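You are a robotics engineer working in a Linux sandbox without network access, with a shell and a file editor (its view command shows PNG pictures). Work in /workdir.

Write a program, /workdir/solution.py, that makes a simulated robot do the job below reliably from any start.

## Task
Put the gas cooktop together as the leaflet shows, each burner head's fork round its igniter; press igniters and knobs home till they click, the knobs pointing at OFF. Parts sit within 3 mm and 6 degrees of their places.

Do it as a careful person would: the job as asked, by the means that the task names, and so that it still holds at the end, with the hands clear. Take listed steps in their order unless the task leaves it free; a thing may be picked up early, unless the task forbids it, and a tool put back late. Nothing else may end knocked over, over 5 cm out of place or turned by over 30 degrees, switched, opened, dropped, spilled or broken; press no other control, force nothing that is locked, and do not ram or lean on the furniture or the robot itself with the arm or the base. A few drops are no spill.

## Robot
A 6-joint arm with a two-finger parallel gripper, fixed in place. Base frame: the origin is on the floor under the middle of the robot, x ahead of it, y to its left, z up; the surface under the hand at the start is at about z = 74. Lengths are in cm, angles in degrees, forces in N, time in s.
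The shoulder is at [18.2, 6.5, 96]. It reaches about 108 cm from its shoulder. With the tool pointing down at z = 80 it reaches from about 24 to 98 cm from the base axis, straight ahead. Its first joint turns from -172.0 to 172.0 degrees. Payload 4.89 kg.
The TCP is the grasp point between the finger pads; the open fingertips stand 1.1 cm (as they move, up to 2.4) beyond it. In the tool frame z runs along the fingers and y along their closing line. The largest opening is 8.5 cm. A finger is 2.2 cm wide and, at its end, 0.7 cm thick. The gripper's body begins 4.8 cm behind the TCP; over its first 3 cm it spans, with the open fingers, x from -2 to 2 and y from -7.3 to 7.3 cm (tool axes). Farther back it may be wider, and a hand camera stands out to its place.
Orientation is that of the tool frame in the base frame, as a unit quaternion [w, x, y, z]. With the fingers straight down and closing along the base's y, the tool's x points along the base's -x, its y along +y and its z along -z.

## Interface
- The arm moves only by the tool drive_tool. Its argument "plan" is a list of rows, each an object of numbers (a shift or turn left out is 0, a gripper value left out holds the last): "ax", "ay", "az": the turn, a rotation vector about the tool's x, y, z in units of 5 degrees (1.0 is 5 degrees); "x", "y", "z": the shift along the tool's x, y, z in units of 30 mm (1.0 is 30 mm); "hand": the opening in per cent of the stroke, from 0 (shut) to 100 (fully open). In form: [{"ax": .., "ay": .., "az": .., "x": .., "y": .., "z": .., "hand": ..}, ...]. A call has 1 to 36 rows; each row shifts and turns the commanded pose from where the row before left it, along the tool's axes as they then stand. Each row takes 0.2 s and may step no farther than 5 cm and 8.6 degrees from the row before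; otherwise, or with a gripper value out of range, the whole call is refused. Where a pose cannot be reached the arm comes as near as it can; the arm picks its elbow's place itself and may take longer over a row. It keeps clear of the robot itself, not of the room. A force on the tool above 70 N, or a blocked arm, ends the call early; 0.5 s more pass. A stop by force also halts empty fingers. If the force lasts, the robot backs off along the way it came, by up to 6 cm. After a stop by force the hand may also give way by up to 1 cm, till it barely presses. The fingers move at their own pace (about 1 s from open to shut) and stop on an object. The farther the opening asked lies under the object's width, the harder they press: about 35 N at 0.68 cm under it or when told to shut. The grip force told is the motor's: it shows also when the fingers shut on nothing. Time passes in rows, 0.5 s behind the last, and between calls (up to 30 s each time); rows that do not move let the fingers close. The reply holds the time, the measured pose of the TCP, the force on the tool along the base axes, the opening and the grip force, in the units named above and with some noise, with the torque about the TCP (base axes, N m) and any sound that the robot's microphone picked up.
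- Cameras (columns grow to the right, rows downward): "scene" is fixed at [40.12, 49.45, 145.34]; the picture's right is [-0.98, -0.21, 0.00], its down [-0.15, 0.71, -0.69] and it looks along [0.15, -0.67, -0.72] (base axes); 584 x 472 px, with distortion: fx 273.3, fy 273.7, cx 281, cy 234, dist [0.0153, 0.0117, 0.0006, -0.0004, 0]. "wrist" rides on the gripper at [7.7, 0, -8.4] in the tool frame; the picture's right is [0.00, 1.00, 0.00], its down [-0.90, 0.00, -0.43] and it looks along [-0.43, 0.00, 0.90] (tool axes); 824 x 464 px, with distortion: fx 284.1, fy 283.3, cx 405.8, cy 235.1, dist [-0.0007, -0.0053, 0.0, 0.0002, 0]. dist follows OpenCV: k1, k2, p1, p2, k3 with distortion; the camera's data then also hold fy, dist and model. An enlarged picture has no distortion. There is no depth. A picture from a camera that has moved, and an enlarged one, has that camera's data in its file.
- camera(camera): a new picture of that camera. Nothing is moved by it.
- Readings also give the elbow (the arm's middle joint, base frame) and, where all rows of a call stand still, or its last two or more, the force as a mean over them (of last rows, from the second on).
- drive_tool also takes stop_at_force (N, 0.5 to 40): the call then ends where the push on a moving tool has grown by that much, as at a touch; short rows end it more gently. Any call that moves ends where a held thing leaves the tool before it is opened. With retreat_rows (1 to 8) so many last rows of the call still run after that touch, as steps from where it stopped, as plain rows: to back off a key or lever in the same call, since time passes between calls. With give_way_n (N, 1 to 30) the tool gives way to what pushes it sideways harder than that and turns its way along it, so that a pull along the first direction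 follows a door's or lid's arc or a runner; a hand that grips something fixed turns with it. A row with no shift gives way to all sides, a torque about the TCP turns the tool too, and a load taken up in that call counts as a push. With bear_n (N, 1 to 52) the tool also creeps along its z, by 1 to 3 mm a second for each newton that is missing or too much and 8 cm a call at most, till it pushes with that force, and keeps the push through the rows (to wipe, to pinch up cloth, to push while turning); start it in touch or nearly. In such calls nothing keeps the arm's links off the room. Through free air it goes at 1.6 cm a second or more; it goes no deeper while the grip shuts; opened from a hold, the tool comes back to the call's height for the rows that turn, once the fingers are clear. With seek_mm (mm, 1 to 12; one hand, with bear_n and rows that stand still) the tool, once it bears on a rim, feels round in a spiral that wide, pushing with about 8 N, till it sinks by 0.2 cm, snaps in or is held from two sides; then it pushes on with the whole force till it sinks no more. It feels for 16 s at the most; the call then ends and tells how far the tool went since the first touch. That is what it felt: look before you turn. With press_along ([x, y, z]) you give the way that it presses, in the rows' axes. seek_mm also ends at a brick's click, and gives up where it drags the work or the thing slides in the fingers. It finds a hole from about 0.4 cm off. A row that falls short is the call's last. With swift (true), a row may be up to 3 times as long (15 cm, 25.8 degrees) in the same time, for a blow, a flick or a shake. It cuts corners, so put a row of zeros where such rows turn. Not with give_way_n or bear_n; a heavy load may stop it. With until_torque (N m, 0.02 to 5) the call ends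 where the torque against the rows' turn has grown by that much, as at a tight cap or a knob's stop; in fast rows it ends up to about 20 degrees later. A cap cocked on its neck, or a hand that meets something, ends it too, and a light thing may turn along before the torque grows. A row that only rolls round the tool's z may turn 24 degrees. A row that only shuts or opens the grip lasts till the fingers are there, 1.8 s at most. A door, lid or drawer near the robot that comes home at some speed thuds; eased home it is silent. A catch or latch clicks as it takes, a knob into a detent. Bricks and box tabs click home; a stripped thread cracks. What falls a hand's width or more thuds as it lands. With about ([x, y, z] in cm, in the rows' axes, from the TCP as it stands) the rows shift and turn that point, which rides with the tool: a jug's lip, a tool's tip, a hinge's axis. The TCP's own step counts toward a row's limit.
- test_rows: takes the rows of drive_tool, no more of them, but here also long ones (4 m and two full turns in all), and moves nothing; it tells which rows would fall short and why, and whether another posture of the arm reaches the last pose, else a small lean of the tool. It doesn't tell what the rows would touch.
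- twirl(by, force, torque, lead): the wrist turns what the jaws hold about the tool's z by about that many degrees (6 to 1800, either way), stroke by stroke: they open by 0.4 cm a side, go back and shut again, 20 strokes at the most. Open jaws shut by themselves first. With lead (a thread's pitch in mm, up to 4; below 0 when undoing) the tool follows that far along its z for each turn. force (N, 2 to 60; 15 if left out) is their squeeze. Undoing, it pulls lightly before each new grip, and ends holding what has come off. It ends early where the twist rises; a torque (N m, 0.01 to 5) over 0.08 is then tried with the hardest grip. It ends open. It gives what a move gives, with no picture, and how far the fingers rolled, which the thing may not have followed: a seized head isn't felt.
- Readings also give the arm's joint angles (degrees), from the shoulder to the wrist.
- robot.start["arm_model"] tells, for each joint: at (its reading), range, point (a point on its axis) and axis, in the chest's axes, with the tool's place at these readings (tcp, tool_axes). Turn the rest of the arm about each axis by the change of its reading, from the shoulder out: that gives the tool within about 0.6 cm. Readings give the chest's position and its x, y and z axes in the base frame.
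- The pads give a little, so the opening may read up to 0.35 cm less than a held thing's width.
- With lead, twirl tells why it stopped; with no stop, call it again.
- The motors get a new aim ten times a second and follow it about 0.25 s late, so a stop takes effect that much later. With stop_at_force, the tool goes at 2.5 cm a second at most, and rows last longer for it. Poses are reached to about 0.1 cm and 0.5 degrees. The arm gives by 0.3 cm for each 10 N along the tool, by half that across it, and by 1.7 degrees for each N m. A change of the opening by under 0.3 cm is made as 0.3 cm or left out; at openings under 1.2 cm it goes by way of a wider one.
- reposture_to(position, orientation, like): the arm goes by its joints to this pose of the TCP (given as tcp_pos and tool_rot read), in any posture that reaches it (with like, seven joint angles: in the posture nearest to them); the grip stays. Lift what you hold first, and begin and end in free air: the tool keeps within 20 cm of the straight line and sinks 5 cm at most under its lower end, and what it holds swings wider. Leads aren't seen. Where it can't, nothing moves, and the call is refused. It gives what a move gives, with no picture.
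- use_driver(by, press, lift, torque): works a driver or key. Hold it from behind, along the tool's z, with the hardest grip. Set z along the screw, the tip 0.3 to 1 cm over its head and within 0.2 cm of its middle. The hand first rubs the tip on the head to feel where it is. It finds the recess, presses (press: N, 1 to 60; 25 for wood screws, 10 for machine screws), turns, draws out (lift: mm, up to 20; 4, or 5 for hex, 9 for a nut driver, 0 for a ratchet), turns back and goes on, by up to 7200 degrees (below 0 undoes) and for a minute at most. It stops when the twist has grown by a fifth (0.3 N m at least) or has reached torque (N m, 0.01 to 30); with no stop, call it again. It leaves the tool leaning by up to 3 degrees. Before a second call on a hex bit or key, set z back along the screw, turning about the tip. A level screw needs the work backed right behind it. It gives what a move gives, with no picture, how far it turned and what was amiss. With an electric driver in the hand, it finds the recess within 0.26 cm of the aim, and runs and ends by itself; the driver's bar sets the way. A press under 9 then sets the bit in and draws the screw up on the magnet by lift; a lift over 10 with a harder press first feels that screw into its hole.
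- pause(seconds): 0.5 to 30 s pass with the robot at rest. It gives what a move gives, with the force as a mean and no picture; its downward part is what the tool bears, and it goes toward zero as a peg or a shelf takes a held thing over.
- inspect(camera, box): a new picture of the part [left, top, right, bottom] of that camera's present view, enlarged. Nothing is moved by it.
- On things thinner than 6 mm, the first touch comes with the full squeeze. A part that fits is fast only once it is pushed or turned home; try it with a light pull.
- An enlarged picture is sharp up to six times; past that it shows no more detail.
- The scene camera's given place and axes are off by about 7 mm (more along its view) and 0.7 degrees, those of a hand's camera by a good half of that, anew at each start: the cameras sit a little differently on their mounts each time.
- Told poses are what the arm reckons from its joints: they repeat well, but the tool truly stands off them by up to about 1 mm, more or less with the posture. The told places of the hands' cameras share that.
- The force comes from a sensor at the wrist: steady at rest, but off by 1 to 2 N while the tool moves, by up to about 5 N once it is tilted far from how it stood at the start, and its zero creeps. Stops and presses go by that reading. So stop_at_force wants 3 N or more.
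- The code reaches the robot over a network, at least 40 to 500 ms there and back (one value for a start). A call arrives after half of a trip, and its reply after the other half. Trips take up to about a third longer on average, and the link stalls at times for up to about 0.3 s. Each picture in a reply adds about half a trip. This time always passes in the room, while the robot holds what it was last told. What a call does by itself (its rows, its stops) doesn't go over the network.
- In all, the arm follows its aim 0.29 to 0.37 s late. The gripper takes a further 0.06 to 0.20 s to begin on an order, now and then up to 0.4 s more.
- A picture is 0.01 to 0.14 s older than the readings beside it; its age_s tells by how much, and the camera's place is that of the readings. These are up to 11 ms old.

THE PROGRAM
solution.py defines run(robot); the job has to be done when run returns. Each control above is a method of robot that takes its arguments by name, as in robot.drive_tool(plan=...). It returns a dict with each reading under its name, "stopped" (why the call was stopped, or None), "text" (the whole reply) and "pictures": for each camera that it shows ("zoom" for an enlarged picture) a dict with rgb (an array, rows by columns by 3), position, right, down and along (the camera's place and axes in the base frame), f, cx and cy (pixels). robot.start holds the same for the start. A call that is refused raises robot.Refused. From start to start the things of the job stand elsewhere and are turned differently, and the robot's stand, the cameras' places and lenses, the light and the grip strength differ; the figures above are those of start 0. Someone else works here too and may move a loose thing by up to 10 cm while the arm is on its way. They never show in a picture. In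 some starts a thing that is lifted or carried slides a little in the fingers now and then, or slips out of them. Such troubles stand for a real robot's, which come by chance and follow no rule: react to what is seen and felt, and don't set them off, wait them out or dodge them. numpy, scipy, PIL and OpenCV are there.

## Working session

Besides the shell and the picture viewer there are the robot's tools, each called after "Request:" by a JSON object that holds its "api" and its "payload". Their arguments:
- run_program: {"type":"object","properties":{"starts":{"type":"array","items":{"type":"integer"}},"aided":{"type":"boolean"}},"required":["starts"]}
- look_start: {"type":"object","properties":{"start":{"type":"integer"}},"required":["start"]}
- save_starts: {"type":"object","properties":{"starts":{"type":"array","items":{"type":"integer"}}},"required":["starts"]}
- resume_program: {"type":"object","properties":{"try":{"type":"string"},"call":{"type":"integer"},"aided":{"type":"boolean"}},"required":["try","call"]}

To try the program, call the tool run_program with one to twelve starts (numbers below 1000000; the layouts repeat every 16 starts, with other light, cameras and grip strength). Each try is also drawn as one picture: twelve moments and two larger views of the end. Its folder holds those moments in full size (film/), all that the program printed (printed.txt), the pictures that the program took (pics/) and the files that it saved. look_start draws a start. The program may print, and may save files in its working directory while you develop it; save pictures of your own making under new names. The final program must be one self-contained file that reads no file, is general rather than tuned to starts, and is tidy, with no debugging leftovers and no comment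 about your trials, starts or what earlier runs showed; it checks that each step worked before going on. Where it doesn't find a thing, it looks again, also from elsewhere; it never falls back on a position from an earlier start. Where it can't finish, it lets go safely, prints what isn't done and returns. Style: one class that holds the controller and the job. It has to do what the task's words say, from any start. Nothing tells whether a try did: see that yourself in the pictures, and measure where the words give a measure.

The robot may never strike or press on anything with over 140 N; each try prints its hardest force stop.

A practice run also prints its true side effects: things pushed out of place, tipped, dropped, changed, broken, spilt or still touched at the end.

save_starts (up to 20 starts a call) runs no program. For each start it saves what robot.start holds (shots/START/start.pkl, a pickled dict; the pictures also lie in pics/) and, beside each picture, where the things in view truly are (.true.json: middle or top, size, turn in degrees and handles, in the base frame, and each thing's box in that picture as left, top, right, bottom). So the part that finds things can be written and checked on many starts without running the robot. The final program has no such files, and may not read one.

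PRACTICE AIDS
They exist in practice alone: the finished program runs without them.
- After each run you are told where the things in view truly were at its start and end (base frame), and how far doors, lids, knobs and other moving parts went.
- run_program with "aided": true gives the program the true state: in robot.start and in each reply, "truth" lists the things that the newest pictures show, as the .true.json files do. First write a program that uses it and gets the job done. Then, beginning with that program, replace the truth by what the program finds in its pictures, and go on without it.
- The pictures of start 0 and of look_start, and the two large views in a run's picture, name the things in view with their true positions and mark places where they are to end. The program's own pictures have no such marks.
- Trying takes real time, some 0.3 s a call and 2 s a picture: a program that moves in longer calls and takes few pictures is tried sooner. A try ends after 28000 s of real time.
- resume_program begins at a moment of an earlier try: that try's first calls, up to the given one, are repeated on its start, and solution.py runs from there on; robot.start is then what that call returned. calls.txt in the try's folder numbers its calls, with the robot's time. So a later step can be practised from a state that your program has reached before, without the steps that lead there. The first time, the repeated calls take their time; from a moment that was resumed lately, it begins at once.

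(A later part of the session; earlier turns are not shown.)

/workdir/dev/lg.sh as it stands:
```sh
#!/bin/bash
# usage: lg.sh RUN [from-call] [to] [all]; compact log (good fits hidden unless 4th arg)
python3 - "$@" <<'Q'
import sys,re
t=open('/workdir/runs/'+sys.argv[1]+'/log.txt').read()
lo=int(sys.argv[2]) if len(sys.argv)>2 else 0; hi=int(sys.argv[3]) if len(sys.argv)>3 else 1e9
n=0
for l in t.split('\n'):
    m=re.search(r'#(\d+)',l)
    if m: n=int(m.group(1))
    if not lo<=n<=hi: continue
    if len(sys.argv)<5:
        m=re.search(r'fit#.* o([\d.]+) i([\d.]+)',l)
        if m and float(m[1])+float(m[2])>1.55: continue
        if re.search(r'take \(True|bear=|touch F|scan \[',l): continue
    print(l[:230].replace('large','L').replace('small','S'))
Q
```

```bash
cd /workdir; dev/lg.sh 017_start4 | grep -v "====" | cut -c1-170; echo; dev/lg.sh 017_start2 | grep -v "====" | cut -c1-170
```

```text
#3 find_hob True 
#5 find_leaflet ['(-2.99 23.44 -5.00|-28.0 0.9 -3.7)'] 
#13 calibrate (True, '(80.89 -38.30 78.98|0.0 0.0 52.2)', '(0.16 0.06 -1.04|0.1 -0.1 -0.2)') 
#14 find_fingers (-0.04 -0.06 -0.05|-0.0 0.0 0.0) 
   fit#20 L burner head d=(0.03 -0.06 -0.00|0.0 0.0 0.7) o0.32 i0.42 s1.00 
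   fit#22 S flame cap d=(0.00 0.00 0.02|0.0 0.0 0.0) o0.74 i0.28 s1.00 
   fit#27 S burner head d=(-0.05 0.02 -0.00|0.0 0.0 -0.8) o0.70 i0.40 s1.00 
#39 survey missing [] [24s]
#39 plan L drip ring at (48.6 12.9 -5.00 tilt 0) cost 0.6 w1.9 tilt 0->0 open 3.7 seat 
#52 lower (True, '(0.00 0.00 0.46|0.2 -0.3 0.1)', 'Fz', -0.3) 
#56 plan S drip ring at (-29.5 23.0 -5.09 tilt 0) cost 1.4 w1.9 tilt 0->0 open 3.7 seat 
#69 lower (True, '(-0.07 0.04 0.55|0.1 -0.1 -0.1)', 'Fz', 0.1) 
#73 plan igniter at (0.9 17.8 -4.42 tilt 90) cost 2.9 w1.2 tilt 0->0 open 3.0 STAGE (-11.7 18.0 -4.40 tilt 90) 
#85 lower (True, '(0.02 -0.03 0.01|0.3 -0.2 -0.0)', 'Fz', 0.6) 
#88 plan igniter at (-11.7 18.0 -4.40 tilt 90) cost 0.7 w1.2 tilt 55->35 open 3.0 seat 
#104 lower (True, '(0.05 0.05 0.09|0.1 0.5 0.3)', 'Fz', 9.5) 
#108 plan igniter at (24.3 9.3 -4.41 tilt 90) cost 2.7 w1.2 tilt 0->0 open 2.2 STAGE (33.1 8.1 -4.40 tilt 90) 
#120 lower (True, '(0.03 -0.04 0.03|0.1 0.4 0.1)', 'Fz', 1.3) 
#123 plan igniter at (33.1 8.1 -4.40 tilt 90) cost 0.8 w1.2 tilt 55->35 open 3.0 seat 
#143 lower (True, '(0.01 0.08 0.07|0.1 0.8 0.1)', 'Fz', 14.0) 
#147 plan L burner head at (24.1 -6.7 -5.01 tilt 0) cost 2.6 w5.8 tilt 20->20 open 6.4 seat 
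#160 lower (True, '(-0.01 0.01 0.07|0.1 -0.2 0.2)', 'Fz', 0.7) 
#164 plan S burner head at (-25.0 10.1 -5.01 tilt 0) cost 0.7 w4.8 tilt 0->0 open 6.6 seat 
#177 lower (True, '(0.03 -0.02 0.00|0.1 -0.2 0.1)', 'Fz', 1.3) 
#181 plan L flame cap at (25.0 3.3 -5.03 tilt 0) cost 0.5 w5.8 tilt 0->0 open 7.6 seat 
#194 lower (True, '(-0.06 -0.05 -0.02|0.0 0.0 0.3)', 'Fz', 0.8) 
#198 plan S flame cap at (-26.4 -14.8 -5.00 tilt 0) cost 1.9 w4.8 tilt 20->20 open 6.6 seat 
#211 lower (True, '(-0.03 0.02 0.06|0.2 0.0 -0.4)', 'Fz', 0.7) 
#215 plan pan support at (-46.2 -1.8 -5.02 tilt 0) cost 0.5 w0.7 tilt 0->0 open 2.5 seat 
#228 lower (True, '(-0.06 -0.00 0.08|0.1 0.1 -0.0)', 'Fz', -1.3) 
#232 plan pan support at (42.2 -7.3 -5.00 tilt 0) cost 5.3 w0.7 tilt 40->40 open 2.5 STAGE (44.7 11.8 -5.00 tilt 0) 
   fit#241 pan support d=(-0.07 -0.01 0.04|-0.0 0.9 -0.1) o0.50 i0.30 s0.82 
#245 lower (True, '(-0.04 -0.06 0.15|-0.1 0.5 0.0)', 'Fz', -3.5) 
#248 plan pan support at (44.7 11.8 -5.00 tilt 0) cost 0.6 w0.7 tilt 0->0 open 2.5 seat 
#261 lower (True, '(-0.07 0.02 0.08|-0.0 0.0 0.2)', 'Fz', -2.5) 
#265 plan bezel at (-14.7 24.1 -5.02 tilt 0) cost 1.2 w5.0 tilt 10->10 open 6.8 seat 
#278 lower (True, '(0.03 -0.01 0.08|-0.1 0.2 -0.3)', 'Fz', 0.8) 
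#282 plan bezel at (31.7 15.4 -5.00 tilt 0) cost 1.5 w5.0 tilt 10->10 open 6.8 seat 
#295 lower (True, '(0.02 0.03 0.06|0.2 -0.4 0.3)', 'Fz', 0.2) 
#299 plan knob at (-5.9 22.5 -5.00 tilt 0) cost 1.3 w1.2 tilt 10->10 open 3.0 seat 
#318 lower (True, '(-0.04 -0.12 -0.09|-0.4 0.1 0.3)', 'Fz', 14.8) 
#322 plan knob at (24.4 20.4 -5.02 tilt 0) cost 1.4 w1.2 tilt 10->10 open 3.0 seat 
#340 lower (True, '(-0.05 -0.09 -0.03|-0.2 -0.1 -0.1)', 'Fz', 16.0) 
   fit#359 pan support d=(-0.08 -0.08 -0.00|-0.2 -0.1 0.2) o0.87 i0.68 s1.00 
#360 review True 


#3 find_hob True 
#5 find_leaflet ['(-2.47 27.42 -5.00|-28.0 -1.1 4.4)'] 
#15 calibrate (True, '(69.99 -36.05 79.02|-0.0 -0.0 -135.1)', '(-0.22 0.04 -0.22|0.1 -0.1 -0.1)') 
#16 find_fingers (0.09 0.01 -0.04|-0.0 0.0 0.0) 
   fit#21 S flame cap d=(0.05 0.00 0.03|0.0 0.0 0.0) o0.88 i0.49 s1.00 
   fit#26 S drip ring d=(-0.03 -0.07 0.01|0.0 0.0 0.0) o0.37 i0.33 s0.93 
   fit#29 S burner head d=(0.08 -0.07 0.02|0.0 0.0 -5.1) o0.59 i0.48 s1.00 
   fit#30 S flame cap d=(0.02 0.02 0.02|0.0 0.0 0.0) o0.97 i0.45 s1.00 
#41 survey missing [] [25s]
#41 plan L drip ring at (-35.7 -13.3 -5.03 tilt 0) cost 0.5 w1.9 tilt 0->0 open 3.7 seat 
#54 lower (True, '(0.02 0.01 0.40|0.0 -0.2 0.1)', 'Fz', -0.6) 
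#58 plan S drip ring at (41.9 -12.6 -5.00 tilt 0) cost 1.4 w1.9 tilt 0->0 open 3.7 seat 
#71 lower (True, '(0.02 0.06 0.53|0.1 -0.0 -0.1)', 'Fz', -0.5) 
#75 plan igniter at (4.9 -21.1 -4.42 tilt 90) cost 1.5 w1.2 tilt 50->40 open 1.8 seat 
#91 lower (True, '(0.01 0.05 -0.06|0.1 0.3 0.1)', 'Fz', 8.0) 
#95 plan igniter at (11.4 -18.7 -4.41 tilt 90) cost 2.9 w1.2 tilt 0->0 open 3.0 STAGE (12.2 -18.4 -4.40 tilt 90) 
#107 lower (True, '(0.02 -0.02 -0.08|0.0 -0.1 0.1)', 'Fz', 0.8) 
#110 plan igniter at (12.2 -18.4 -4.40 tilt 90) cost 0.9 w1.2 tilt 55->35 open 3.0 seat 
#126 lower (True, '(0.02 0.03 -0.03|0.1 0.4 0.2)', 'Fz', 6.7) 
#130 plan L burner head at (-28.6 16.1 -4.99 tilt 0) cost 2.7 w5.8 tilt 30->30 open 7.6 seat 
#145 lower (False, '(-0.27 0.17 0.27|0.5 0.3 0.4)', 'Fz', 0.7) 
   #146  stop:  F [-0.5, -0.3, -1.6] w 5.68 z 86.53 snap
   fit#149 L burner head d=(0.20 -0.05 0.15|-0.3 -0.6 0.0) o0.83 i0.38 s1.00 
#155 lower (True, '(-0.16 0.18 -0.09|-0.5 1.5 -1.5)', 'Fz', 0.5) 
#159 plan S burner head at (24.0 12.6 -4.96 tilt 0) cost 0.8 w4.8 tilt 0->0 open 6.6 seat 
#172 lower (True, '(0.07 0.08 0.01|0.1 -0.2 0.0)', 'Fz', 0.6) 
#176 plan L flame cap at (-24.5 5.5 -4.99 tilt 0) cost 0.5 w5.8 tilt 0->0 open 7.6 seat 
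#189 lower (True, '(-0.02 -0.05 -0.00|-0.1 0.1 0.3)', 'Fz', 0.1) 
#193 plan S flame cap at (23.4 -2.1 -4.97 tilt 0) cost 0.6 w4.8 tilt 0->0 open 6.6 seat 
#206 lower (True, '(-0.04 -0.00 0.02|0.2 0.2 -0.0)', 'Fz', 0.4) 
#210 plan pan support at (-43.6 12.1 -5.00 tilt 0) cost 3.7 w0.7 tilt 40->40 open 2.5 seat 
   #218  stop: row 21: the held thing left the tool F [0.0, 0.1, 0.0] w 0.0 z 89.33 
#218 travel False 
#221 lose LOST pan support at (-14.7 5.1 3.60 tilt 0) 
#221 set_down False 
#224 scan_fallen ('pan support', [(1.02, 2.1, '(-21.2 2.7 -6.15 tilt 15)'), (0.88, 1.9, '(-18.3 1.2 0.71 tilt 23)'), (0.8, 1.4, '(-20.2 1.8 -3.49 tilt 9)')]) [4s]
#225 attitudes [] [5s]
#225 examine False [5s]
#227 attitudes [] [6s]
#227 examine False [6s]
#229 scan_fallen ('pan support', [(1.69, 6.3, '(-19.7 2.2 -1.92 tilt 21)'), (1.52, 5.0, '(-20.0 2.1 -1.86 tilt 18)'), (1.3, 3.1, '(-21.0 1.6 -5.12 tilt 19)'), (0.98, 1.7,
#230 attitudes ['(-19.7 2.2 -1.84 tilt 21)', '(-19.7 2.4 -2.78 tilt 29)'] [6s]
#232 triangulate (1.73, 8.5, '(-19.7 2.2 -1.81 tilt 21)') 
#232 examine ('(-19.7 2.2 -1.81 tilt 21)', '', '') [8s]
#232 search pan support missing [] [33s]
#232 plan pan support at (-19.7 2.2 -1.81 tilt 21) cost 0.9 w0.7 tilt 21->0 open 2.5 seat 
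#245 lower (True, '(-0.03 -0.04 0.04|-0.2 0.2 -0.1)', 'Fz', -2.1) 
#249 plan pan support at (38.4 15.8 -4.97 tilt 0) cost 0.5 w0.7 tilt 0->0 open 2.5 seat 
#262 lower (True, '(0.05 -0.01 0.03|-0.1 -0.1 -0.2)', 'Fz', -0.4) 
#266 plan bezel at (-22.4 -6.8 -5.00 tilt 0) cost 0.6 w5.0 tilt 0->0 open 6.8 seat 
#279 lower (True, '(0.01 0.03 0.03|0.0 -0.3 0.2)', 'Fz', 0.4) 
#283 plan bezel at (18.5 -18.1 -5.02 tilt 0) cost 0.5 w5.0 tilt 0->0 open 6.8 seat 
#296 lower (True, '(0.02 0.07 0.04|-0.1 -0.1 0.2)', 'Fz', 0.3) 
#300 plan knob at (-21.7 -18.5 -5.03 tilt 0) cost 0.5 w1.2 tilt 0->0 open 3.0 seat 
#317 lower (True, '(-0.10 -0.01 -0.06|0.1 0.3 0.0)', 'Fz', 8.8) 
#321 plan knob at (29.2 -9.6 -5.04 tilt 0) cost 1.9 w1.2 tilt 10->10 open 3.0 seat 
#340 lower (True, '(-0.08 -0.07 0.04|-0.3 -0.1 0.3)', 'Fz', 11.1) 
#360 review True 
```

View /workdir/runs/017_start4/film.png

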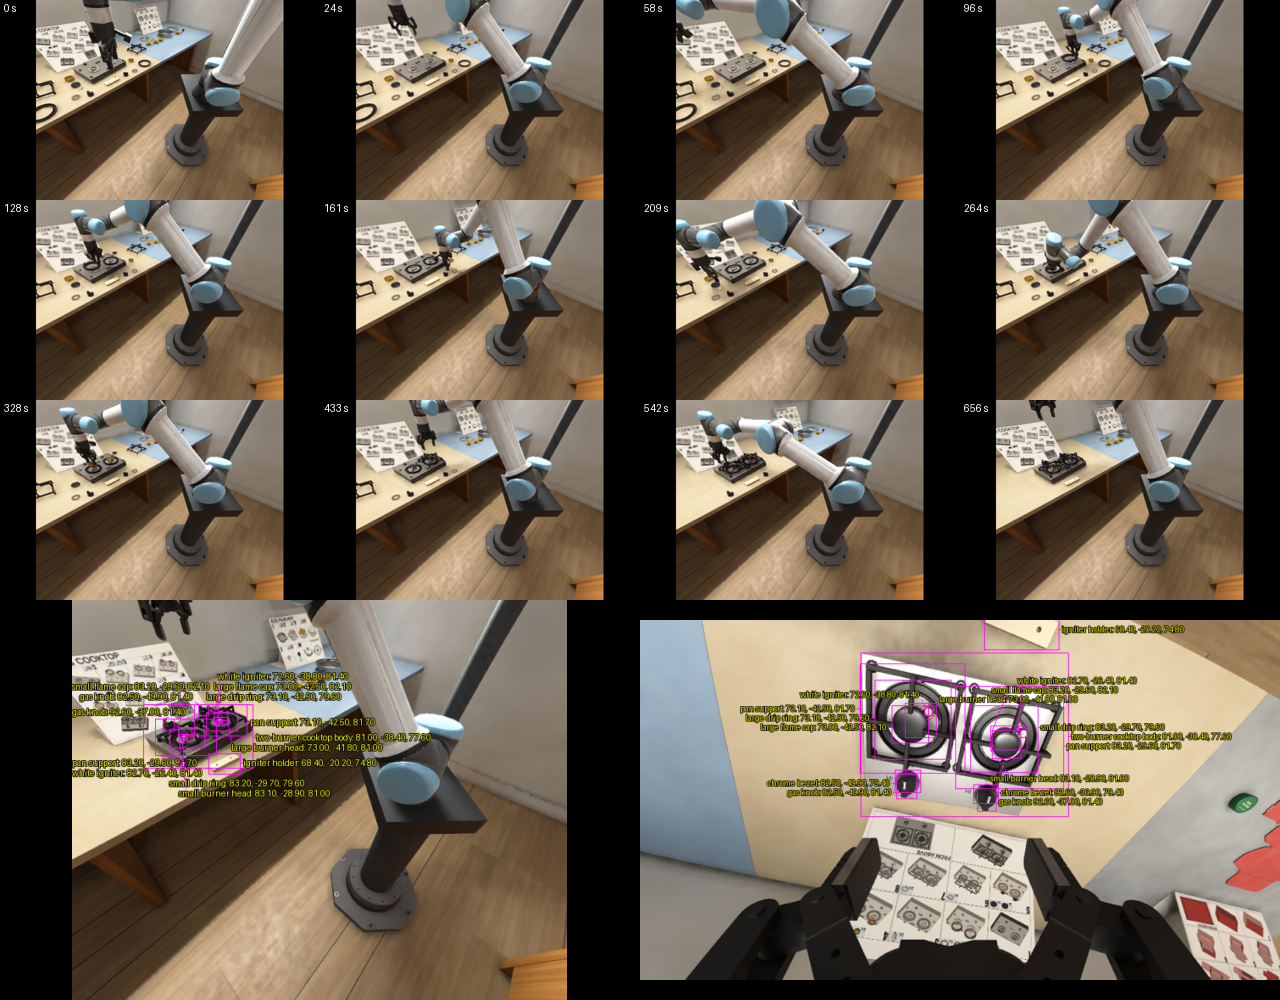

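```bash
cd /workdir && ls && wc -l src/*.py dev/hook*.py && cat dev/build.sh
```

```text
__pycache__
dev
pics
runs
shots
solution.py
src
src_v1
start0
t_over.py
v
   512 src/a_geom.py
   227 src/b_arm.py
   465 src/c_see.py
   466 src/d_job.py
    82 dev/hook_dbg.py
   102 dev/hook_drop.py
   121 dev/hook_pile.py
    20 dev/hook_survey.py
    14 dev/hook_x.py
  2009 total
#!/bin/bash
cd /workdir; cat src/*.py > dev/sol.py; cat dev/sol.py ${1:+dev/$1.py} > solution.py; python3 -m py_compile solution.py
```

```bash
cd /workdir && cat src/a_geom.py
```

```text
"""Puts the two-burner gas cooktop together in the order of its leaflet.

Lengths are in cm and angles in degrees; poses are 4 x 4 matrices. Everything is
found by fitting the edges of solid models to pictures of the hand camera.
"""
from functools import lru_cache
from itertools import product
from types import SimpleNamespace as Record

import cv2
import numpy as np
from numpy.linalg import inv, norm
from scipy.spatial import cKDTree
from scipy.spatial.transform import Rotation

# ---------------------------------------------------------------- poses

UP = np.array([0.0, 0.0, 1.0])


def pose(xyz=(0, 0, 0), turn=(0, 0, 0)):
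    matrix = np.eye(4)
    matrix[:3, :3] = cv2.Rodrigues(np.radians(np.array(turn, float)))[0]
    matrix[:3, 3] = xyz
    return matrix


def spin(angle):
    return pose(turn=(0, 0, angle))


def pitch(angle):
    return pose(turn=(0, angle, 0))


def raised(matrix, height):
    return pose((0, 0, height)) @ matrix


def carry(matrix, points):
    return np.asarray(points, float) @ matrix[:3, :3].T + matrix[:3, 3]


def unit(vectors):
    return vectors / np.maximum(norm(vectors, axis=-1, keepdims=True), 1e-12)


def heading(vector):
    return np.degrees(np.arctan2(vector[1], vector[0]))


def between(a, b):
    return np.degrees(np.arccos(np.clip(unit(a) @ unit(b), -1, 1)))


def turn_of(matrix):
    return Rotation.from_matrix(matrix[:3, :3]).as_rotvec(degrees=True)


def facing(azimuth, tilt=0.0):
    """Fingers down, the camera looking towards azimuth, the fingertips swung that way by tilt."""
    return spin(azimuth) @ pitch(180 - tilt)


# ---------------------------------------------------------------- solid models
# A shape is a list of solids. A "lathe" is a profile of (radius, height) turned about an upright
# axis, a "block" is a box, a "mass" is a box without sharp edges and a "mark" a painted patch.


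def lathe(profile, at=(0, 0)):
    return "lathe", np.array([*at, 0.0]), np.array(profile, float)


def box(a, b, sort="block"):
    return sort, np.minimum(a, b).astype(float), np.maximum(a, b).astype(float)


def tube(bore, radius, low, high, bevel_in, bevel_out, at=(0, 0)):
    return lathe([(radius, low), (radius, high - bevel_out), (radius - bevel_out, high),
                  (bore + bevel_in, high), (bore, high - bevel_in), (bore, low)], at)


def peg(radius, low, high, bevel, at=(0, 0)):
    return lathe([(radius, low), (radius, high - bevel), (radius - bevel, high), (0, high)], at)


def ring_shape(r):
    return [lathe([(r, 0), (r, 1.16), (r - 0.2, 1.16), (r - 0.48, 0.41), (r - 1.42, 0.41),
                   (r - 1.61, 0.84), (r - 1.81, 0.84), (r - 1.81, 0)])]


def head_shape(r):
    crown = lathe([(0, 0), (1.85, 0), (1.85, 0.85), (r, 0.85), (r, 2.02), (r - 0.04, 2.06),
                   (r - 0.5, 2.06), (r - 0.6, 1.96), (r - 0.6, 1.47), (0, 1.47)])
    return [crown] + [box((r - 0.3, s * 0.73, 0.92), (r + 1.4, s * 1.03, 1.35)) for s in (-1, 1)]


def cap_shape(r):
    return [lathe([(0, 0), (r - 0.7, 0), (r - 0.7, 0.55), (r, 0.55), (r, 1.12), (r - 0.08, 1.23),
                   (0, 1.4)])]


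def support_shape():
    bars = [((-6.75, 6.75, 1.6), (7.45, 7.45, 2.42)), ((-0.33, 6.75, 2.42), (0.33, 7.45, 4.33)),
            ((-0.33, 2.2, 4.33), (0.33, 7.46, 5.32))]
    shape = []
    for quarter in map(spin, (0, 90, 180, 270)):
        shape += [box(*carry(quarter, corners)) for corners in bars]
        shape.append(lathe([(0, 0), (0.37, 0), (0.445, 0.08), (0.445, 1.6)],
                           carry(quarter, (7.1, 7.1, 0))[:2]))
    return shape


def hob_shape():
    shape = [box((-16.98, -12.42, -0.08), (16.98, 12.06, 0)),
             box((-16.9, -12.35, -DECK), (16.9, 12.0, -0.1), "mass")]
    for burner in BURNERS:
        shape += [tube(0.55, 0.89, 0, 0.44, 0.08, 0.02, burner.centre + corner)
                  for corner in product((-7.1, 7.1), repeat=2)]
        shape += [peg(burner.disc, 0, 0.8, 0.15, burner.centre),
                  tube(1.97, 2.39, 0.8, 1.79, 0.09, 0.04, burner.centre),
                  peg(0.295, 0.8, 1.08, 0.09, burner.centre),
                  tube(0.345, 0.595, 0.8, 1.78, 0.055, 0.01, burner.socket),
                  peg(1.195, 0, 0.845, 0.09, burner.valve),
                  peg(0.295, 0.845, 2.245, 0.095, burner.valve)]
    return shape


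def reach_of(width):
    """How far the fingertips stand beyond the TCP at this opening."""
    return np.sqrt(5.749 ** 2 - (width / 2 - 0.565) ** 2) - 3.3


def hand_shape(width):
    """The fingers as the hand camera sees them, in the tool frame."""
    y, tip = width / 2, reach_of(width)
    shape = [box((-2, -7, -10), (2, 7, -6.3), "mass")]
    for s in (-1, 1):
        shape += [box((-1.1, s * y, tip - 3.75), (1.1, s * (y + 0.69), tip)),
                  box((-0.8, s * (y + 0.7), tip - 3.8), (0.8, s * (y + 1.6), tip), "mass"),
                  box((-1.6, s * (y + 0.1), -7), (1.6, s * (y + 3.4), tip - 3.85), "mass"),
                  box((-1.9, s * y, -7), (1.9, s * 7.3, tip - 6), "mass")]
    return shape


@lru_cache(maxsize=None)
def hand_points(width, tip):
    """Points on the skin of the fingertips, and on the rest of the hand, in the tool frame."""
    y = width / 2
    section = [(0, 0), (0.35, 0), (0.7, 0), (1.0, 0.3), (1.2, 0.6), (1.3, 1.1), (1.35, 1.6),
               (1.4, 2.2), (1.45, 2.8), (1.5, 3.4)]
    section += [(out, back) for out in (0, 0.7) for back in np.arange(0.4, 3.8, 0.4)]
    tips = [(x * (1.0 if out <= 0.7 else 0.7), s * (y + out), tip - back)
            for x in np.linspace(-1.1, 1.1, 7) for s in (-1, 1) for out, back in section]
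    link = [(y + out, tip - 3.9) for out in (0.3, 1.0, 1.8, 2.5)]
    link += list(np.linspace((y + 3.1, tip - 4.6), (6.2 + y / 4, -6.3), 5))
    link += [(out, -6) for out in (0, 1.5, 3)] + [(6.8, -8.5)]
    rest = [(x, s * out, z) for x in (-1.8, -0.6, 0.6, 1.8) for s in (-1, 1) for out, z in link]
    rest += [(4 * np.cos(a), 4 * np.sin(a), z) for a in np.arange(12) * np.pi / 6
             for z in (-10.3, -13, -16, -20)]
    rest += list(product((-5.6, -3), (-2.5, 0, 2.5), (-8.3, -10.3, -12.4)))
    rest += list(product((6.5, 8.3, 10.1), (-2.5, 0, 2.5), (-8.3, -10, -11.8)))
    return np.array(tips), np.array(rest, float)


# ---------------------------------------------------------------- the kit
# The cooktop's frame lies on its steel deck: x to the right, y away from the knobs.

TABLE = 74.0
DECK = 5.0
BURNERS = [Record(size=size, centre=np.array([x, 3.55]), disc=disc, crown=crown,
                  socket=np.array([x, 3.55]) + (crown + 0.85) / np.sqrt(2),
                  valve=np.array([x, -8.45]))
           for size, x, disc, crown in (("large", -8.2, 4.6, 2.9), ("small", 8.2, 4.1, 2.4))]
HOB = hob_shape()
LEAFLET = [box((-21, 0, 0), (21, 0.2, 30))]
LEAFLET_LEAN = pose(turn=(-28, 0, 0))


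def kind(shape, colour, radius, height, period, count=1, rest=np.eye(4)):
    """period: the turn after which it looks the same (0: any); rest: how it lies on a flat top."""
    return Record(shape=shape, colour=colour, radius=radius, height=height, period=period,
                  count=count, rest=rest)


KINDS = {
    "large drip ring": kind(ring_shape(6.5), "black", 6.5, 1.16, 0),
    "small drip ring": kind(ring_shape(6.0), "black", 6.0, 1.16, 0),
    "large burner head": kind(head_shape(2.89), "brass", 2.9, 2.06, 360),
    "small burner head": kind(head_shape(2.39), "brass", 2.4, 2.06, 360),
    "large flame cap": kind(cap_shape(2.89), "black", 2.9, 1.4, 0),
    "small flame cap": kind(cap_shape(2.39), "black", 2.4, 1.4, 0),
    "igniter": kind([lathe([(0, -0.9), (0.2, -0.9), (0.295, -0.8), (0.295, 0), (0.595, 0),
                            (0.595, 1.46), (0.445, 1.61), (0.075, 1.61), (0.075, 2.0), (0, 2.0)])],
                    "white", 1.0, 2.0, 0, 2, pose((-0.45, 0, 0.6), (0, -90, 0))),
    "pan support": kind(support_shape(), "black", 7.5, 5.32, 90, 2),
    "bezel": kind([tube(1.27, 2.5, 0, 0.76, 0.135, 0.065)], "chrome", 2.5, 0.76, 0, 2),
    "knob": kind([peg(1.89, 0, 1.68, 0.1), box((-0.58, -1.79, 1.68), (0.58, 1.79, 2.98)),
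                  box((-0.155, 0.3, 2.985), (0.155, 1.7, 2.985), "mark")],
                 "black", 1.9, 2.98, 360, 2),
    "holder": kind([box((-5.5, -1.8, 0), (5.5, 1.8, 1.55))]
                   + [lathe([(0.385, 1.555), (0, 1.555)], (x, 0)) for x in (-3, 3)],
                   "wood", 1.8, 1.55, 180),
}

# The leaflet's steps: the part, where it goes, its height and turn there, the height at which it
# first meets the cooktop, and whether it has to be pressed till it clicks.
STEPS = [("{} drip ring", "centre", 0.0, 0, 1.8, False),
         ("igniter", "socket", 1.78, 0, 2.7, True),
         ("{} burner head", "centre", 0.94, 45, 2.9, False),
         ("{} flame cap", "centre", 2.45, 0, 3.3, False),
         ("pan support", "centre", 0.0, 0, 0.9, False),
         ("bezel", "valve", 0.0, 0, 1.2, False),
         ("knob", "valve", 0.85, 0, 2.3, True)]
SEATS = [Record(name=name.format(burner.size), size=burner.size, entry=entry - height, clicks=clicks,
                place=pose((*getattr(burner, where), height), (0, 0, turn)))
         for name, where, height, turn, entry, clicks in STEPS for burner in BURNERS]

# ---------------------------------------------------------------- rays and edges


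def cast(shape, eye, rays):
    """The distance along each ray from the eye to the shape (infinite for a miss)."""
    nearest = np.full(len(rays), np.inf)
    with np.errstate(all="ignore"):
        for sort, a, b in shape:
            if sort == "lathe":
                o = eye - a
                dd, od, oo = (rays[:, :2] ** 2).sum(1), rays[:, :2] @ o[:2], o[:2] @ o[:2]
                near = np.flatnonzero(oo - od ** 2 / dd <= b[:, 0].max() ** 2)
                dd, od, dz, hit = dd[near], od[near], rays[near, 2], nearest[near]
                for (r0, z0), (r1, z1) in zip(b[:-1], b[1:]):
                    if z0 == z1:
                        t = (z0 - o[2]) / dz
                        rr = oo + 2 * t * od + t * t * dd
                        on = (t > 0) & ((rr - r0 * r0) * (rr - r1 * r1) <= 0)
                        hit = np.where(on, np.minimum(hit, t), hit)
                        continue
                    slope = (r1 - r0) / (z1 - z0)
                    r = r0 + slope * (o[2] - z0)
                    qa, qb = dd - (slope * dz) ** 2, od - r * slope * dz
                    root = np.sqrt(qb * qb - qa * (oo - r * r))
                    for t in ((-qb - root) / qa, (-qb + root) / qa):
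                        z = o[2] + t * dz
                        hit = np.where((t > 0) & ((z - z0) * (z - z1) <= 0), np.minimum(hit, t), hit)
                nearest[near] = hit
            elif sort != "mark":
                t0, t1 = (a - eye) / rays, (b - eye) / rays
                enter, leave = np.minimum(t0, t1).max(1), np.maximum(t0, t1).min(1)
                nearest = np.where((enter <= leave) & (enter > 0), np.minimum(nearest, enter), nearest)
    return nearest


def circle(centre, radius, gap):
    angles = np.linspace(0, 2 * np.pi, max(12, int(2 * np.pi * radius / gap)), endpoint=False) + 0.1
    out = np.column_stack([np.cos(angles), np.sin(angles), 0 * angles])
    return centre + radius * out, np.cross(UP, out)


def line(a, b, gap):
    count = max(2, int(norm(b - a) / gap))
    shares = 0.06 + 0.88 * (np.arange(count) + 0.5) / count
    return a + shares[:, None] * (b - a), np.tile(unit(b - a), (count, 1))


def edges_of(shape, eye, gap):
    """Points on the edges that show from the eye, their tangents, and which are on the outline."""
    pieces = []
    for sort, a, b in shape:
        if sort == "lathe":
            pieces += [circle(a + z * UP, r, gap) for r, z in b if r > 0]
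            o = eye - a
            for (r0, z0), (r1, z1) in zip(b[:-1], b[1:]):
                if r0 == r1 and z1 > z0 + 0.15:
                    spread = np.degrees(np.arccos(r0 / max(r0, norm(o[:2]))))
                    for side in (-spread, spread):
                        foot = a + r0 * spin(heading(o) + side)[:3, 0]
                        pieces.append(line(foot + z0 * UP, foot + z1 * UP, gap))
        elif sort != "mass":
            for corner, axis in product(set(product(*zip(a, b))), range(3)):
                if corner[axis] == a[axis] and b[axis] > a[axis] + 0.25:
                    pieces.append(line(np.array(corner), np.where(np.arange(3) == axis, b, corner), gap))
    points, tangents = map(np.vstack, zip(*pieces))
    rays = points - eye
    distance, across = norm(rays, axis=1), np.cross(unit(rays), tangents)
    left, right = (cast(shape, eye, unit(rays + s * unit(across))) for s in (-0.012, 0.012))
    shows = ((np.maximum(left, right) > distance - 0.06) & (np.minimum(left, right) < distance + 0.6)
             & (norm(across, axis=1) > 0.25))
    return points[shows], tangents[shows], (np.isinf(left) | np.isinf(right))[shows]


@lru_cache(maxsize=None)
def hull_of(name):
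    """Points all over a part's edges."""
    eyes = [(1.0, 1, 900), (1.0, 1, -900), (900.0, 1, 1), (-900.0, 1, 1)]
    gap = 0.15 + KINDS[name].radius / 10
    return np.vstack([edges_of(KINDS[name].shape, np.array(eye), gap)[0] for eye in eyes])


def stencil_of(shape):
    """Level edges of an upright shape for the coarse search: point, tangent, low and high end."""
    pieces = []
    for sort, a, b in shape:
        if sort == "lathe":
            walls = [(r0, min(z0, z1), max(z0, z1)) for (r0, z0), (r1, z1) in zip(b[:-1], b[1:])
                     if r0 == r1 and (r0 == b[:, 0].max() or z1 < z0) and r0 > 0.5]
            pieces += [(*circle(a, r, max(0.45, r / 5)), low, high) for r, low, high in walls]
        elif sort == "block" and (b - a)[:2].max() > 1:
            corners = np.array([a, (b[0], a[1], 0), b, (a[0], b[1], 0)]) * (1, 1, 0)
            pieces += [(*line(p, q, max(0.5, norm(q - p) / 9)), a[2], b[2])
                       for p, q in zip(corners, np.roll(corners, 1, 0)) if norm(q - p) > 1]
    return np.array([(*p[:2], heading(t), low, high) for points, tangents, low, high in pieces
                     for p, t in zip(points, tangents)])


def middle_of(name):
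    """The middle of a part's height on its axis."""
    return np.array([0, 0, (hull_of(name)[:, 2].min() + hull_of(name)[:, 2].max()) / 2])


def turned(stencil, period, step):
    """An upright stencil at each turn, as (attitude, stencil)."""
    return [(spin(turn), np.column_stack([stencil[:, :2] @ spin(turn)[:2, :2].T, stencil[:, 2] + turn,
                                          stencil[:, 3:]]))
            for turn in np.arange(0, max(period, 1), step)]


@lru_cache(maxsize=None)
def aspects_of(name):
    """A part's edges from all sides, as (attitude, points, tangents) for an eye straight above."""
    model, aspects = KINDS[name], []
    for tilt in range(0, 181 if model.radius < 5 else 85, 12):
        count = 1 + int(model.period * np.sin(np.radians(tilt)) / 25)
        for turn in np.arange(count) * model.period / count:
            attitude = pitch(tilt) @ spin(turn) @ pose(-middle_of(name))
            points, tangents, outline = edges_of(model.shape, carry(inv(attitude), 36 * UP), 0.2)
            picks = np.concatenate([group[::1 + len(group) // 32]
                                    for group in map(np.flatnonzero, (outline, ~outline))])
            aspects.append((attitude, carry(attitude, points[picks]), tangents[picks] @ attitude[:3, :3].T))
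    return aspects


def tumbled(name, sight):
    """A part's stencils in all attitudes, about its middle, for an eye in the direction sight."""
    lean = pose(turn=unit(np.cross(UP, sight)) * between(UP, sight))
    stencils = []
    for (attitude, points, tangents), turn in product(aspects_of(name), range(0, 360, 15)):
        frame = lean @ spin(turn)
        points, tangents = carry(frame, points), carry(frame, tangents)
        slopes = heading((tangents - tangents[:, 2:] * sight / sight[2]).T)
        if KINDS[name].radius < 5 or (frame @ attitude)[2, 2] > 0.55:
            stencils.append((frame @ attitude, np.column_stack([points[:, :2], slopes, points[:, [2, 2]]])))
    return stencils


def laid_flat(name, place, level):
    """The pose in which a part that lies about like this rests on a level top."""
    model = KINDS[name]
    middle = carry(place, middle_of(name))
    guide = np.argmax(np.abs(model.rest[0, :3]))
    flat = spin(heading(place[:3, guide] * model.rest[0, guide])) @ model.rest
    return pose((*(middle - carry(flat, middle_of(name)))[:2], level)) @ flat


# ---------------------------------------------------------------- grips


def grip(width, point, azimuth, tilt, side, cost, depth=0.0, drop=0.0):
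    """A hold in the part's frame: the point lies depth behind the pads' end, side off their middle.

    drop is how far above its seat the fingers have to let the part go.
    """
    tool = pose(point) @ facing(azimuth, tilt) @ pose((-side, 0, depth - reach_of(width)))
    return Record(width=width, tool=tool, tilt=tilt, cost=cost, drop=drop, righting=depth > 0.3)


def upright_grips(width, at, low, azimuths, slide, cost=0.0, drop=0.0):
    """Holds from above; a tilted pad keeps its lower corner at the height low."""
    grips = []
    for azimuth, tilt in product(azimuths, (0, 10, -10, 20, -20, 30, -30, 40, -40)):
        side = slide * np.sign(tilt)
        height = low + (1.1 - abs(side)) * abs(np.sin(np.radians(tilt)))
        grips.append(grip(width, (*at, height), azimuth, tilt, side, cost + abs(tilt) / 15, drop=drop))
    return grips


def righting_grips(width, height, azimuths):
    """Holds across the rim from the side or from below, for a part that has fallen over."""
    return [grip(width, (0, 0, height), azimuth, sign * tilt, side, abs(side) - depth + 1, depth)
            for azimuth, sign, tilt in product(azimuths, (1, -1), (50, 65, 80, 95, 110, 120))
            for side, depth in ((0, 0.9), (0, 0.4), (0.8, 0.35), (-0.8, 0.35))]


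def igniter_grips():
    """Slanting holds that serve lying and standing, and steep ones to move it while it lies."""
    grips = []
    for slant, height in product((30, 35, 40, 45, 50), (0.35, 0.55)):
        side = 0.48 / np.cos(np.radians(slant)) - 1.1
        cost = abs(slant - 35) / 25 + 2 * (height - 0.35)
        grips += [grip(1.19, (0, 0, height), 180, slant, side, cost),
                  grip(1.19, (0, 0, height), 0, -slant, -side, cost + 0.5)]
    for lean, way in product((0, 15, -15, 30, -30), (1, -1)):
        side, depth = 0.6 * np.sign(lean), 0.48 - 0.5 * abs(np.sin(np.radians(lean)))
        grips.append(grip(1.19, (-depth, 0, 0.75), 90 + 90 * way, way * (90 + lean), way * side,
                          abs(lean) / 30))
        endwise = grip(2.9, (0, 0, 0), 90 * way, lean, 0, 4 + abs(lean) / 30, depth=0.25)
        endwise.tool = pose((0, 0, 0.55), (0, 90, 0)) @ endwise.tool
        grips.append(endwise)
    return grips


def clear_of(name, grips):
    """The grips in which the fingers meet the part with their pads only."""
    def clear(hold):
        x, y, z = np.abs(carry(inv(hold.tool), hull_of(name)) + (0, 0, 10)).T
        return not ((x < 1.3) & (y > hold.width / 2 + 0.03) & (z < 10.1 + reach_of(hold.width))).any()
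    return list(filter(clear, grips))


ALL_ROUND = range(0, 360, 15)
GRIPS = {"igniter": igniter_grips(),
         "pan support": (upright_grips(0.66, (3.3, 0), 4.1, (0, 180), 0)
                         + upright_grips(0.66, (5.6, 0), 4.4, (0, 180), 0, cost=2.5)),
         "bezel": upright_grips(5.0, (0, 0), 0.13, (0,), 0.6) + righting_grips(5.0, 0.38, (0,)),
         "knob": (upright_grips(1.16, (0, 0), 1.78, (90, 270), 0)
                  + upright_grips(3.78, (0, 0), 0.3, ALL_ROUND[::2], 0.3, cost=1.5)
                  + righting_grips(3.78, 0.84, ALL_ROUND))}
for burner in BURNERS:
    across, head = 2 * burner.crown, burner.size + " burner head"
    GRIPS[burner.size + " drip ring"] = upright_grips(1.92, (0, burner.disc + 0.94), 0.38, (0, 180), 0.4,
                                                      drop=0.52)
    GRIPS[head] = clear_of(head, upright_grips(across, (0, 0), 0.95, ALL_ROUND, 0.3)
                           + upright_grips(across, (0, 0), 1.47, (75, 105, 255, 285), 0.9, cost=2.5)
                           + righting_grips(across, 1.44, ALL_ROUND))
    GRIPS[burner.size + " flame cap"] = (upright_grips(across, (0, 0), 0.62, (0,), 0.6)
                                         + righting_grips(across, 0.84, (0,)))

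# ---------------------------------------------------------------- pictures

BINS = 8


def to_pixels(picture, points):
    """Projects points that are given in the camera's frame."""
    depth = np.maximum(points[..., 2], 0.1)
    x, y = points[..., 0] / depth, points[..., 1] / depth
    k1, k2, p1, p2, k3 = picture.dist
    rr = np.minimum(x * x + y * y, 4)
    gain = 1 + rr * (k1 + rr * (k2 + rr * k3))
    bent = (x * gain + 2 * p1 * x * y + p2 * (rr + 2 * x * x),
            y * gain + 2 * p2 * x * y + p1 * (rr + 2 * y * y))
    return np.stack(bent, -1) * picture.focal + picture.centre


def to_rays(picture, pixels):
    (fx, fy), (cx, cy) = picture.focal, picture.centre
    lens = np.array([[fx, 0, cx], [0, fy, cy], [0, 0, 1]])
    flat = cv2.undistortPoints(np.array(pixels, float).reshape(-1, 1, 2), lens, picture.dist)[:, 0]
    return unit(np.column_stack([flat, np.ones(len(flat))]))


def inside(picture, pixels):
    return ((pixels > 3) & (pixels < picture.size - 4)).all(-1)


def sample(image, pixels):
    return cv2.remap(image, pixels.astype(np.float32), None, cv2.INTER_LINEAR, borderMode=cv2.BORDER_REPLICATE)


def contrast(steps):
    """Brightness and colour steps as one edge strength."""
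    grey = steps.mean(-1)
    return np.sqrt(grey ** 2 + 2 * ((steps - grey[..., None]) ** 2).sum(-1))


def edges_across(picture, pixels, normals, reach):
    """The offsets and weights of the picture's edges along each normal."""
    steps = np.arange(-reach - 2, reach + 3)
    grid = pixels[:, None] + steps[None, :, None] * normals[:, None]
    along = normals[:, None, ::-1] * (1, -1)
    tones = sum(sample(picture.tone, grid + s * along) for s in (-1.5, 0, 1.5)) / 3
    strength = contrast((tones[:, 2:] - tones[:, :-2]) / 2)
    left, middle, right = strength[:, :-2], strength[:, 1:-1], strength[:, 2:]
    peak = (middle >= left) & (middle > right)
    shift = 0.5 * (left - right) / np.minimum(left - 2 * middle + right, -1e-9)
    return (steps[2:-2] + np.where(peak, shift, 0),
            np.where(peak, middle ** 2 / (middle ** 2 + 0.025 ** 2), 0))


def edge_pixels(picture):
    """The picture's edge pixels and their directions."""
    dx, dy = (cv2.Sobel(picture.tone, cv2.CV_32F, *order, scale=1 / 8) for order in ((1, 0), (0, 1)))
    channel = (dx * dx + dy * dy).argmax(2)[..., None]
    dx, dy = (np.take_along_axis(d, channel, 2)[..., 0] for d in (dx, dy))
    found = cv2.Canny((dx * 2000).astype(np.int16), (dy * 2000).astype(np.int16), 36, 70,
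                      L2gradient=True)
    v, u = np.nonzero(found)
    return np.column_stack([u, v]).astype(float), unit(np.column_stack([-dy[v, u], dx[v, u]]))


def brass_specks(picture, scale):
    """The middles of small yellow patches; scale is in pixels to the cm."""
    yellow = picture.colour[..., 0] - picture.colour[..., 2]
    size = 2 * int(0.8 * scale) + 1
    speck = cv2.morphologyEx(yellow, cv2.MORPH_TOPHAT, np.ones((size, size), np.uint8))
    found = []
    for limit in (0.33, 0.2):
        _, _, stats, middles = cv2.connectedComponentsWithStats(((speck > limit) & (yellow > 0.45)).astype(np.uint8))
        area = stats[:, cv2.CC_STAT_AREA] / scale ** 2
        found += [middle for middle in middles[(area > 0.12) & (area < 1.3)]
                  if all(norm(middle - other) > 0.5 * scale for other in found)]
    return found
```

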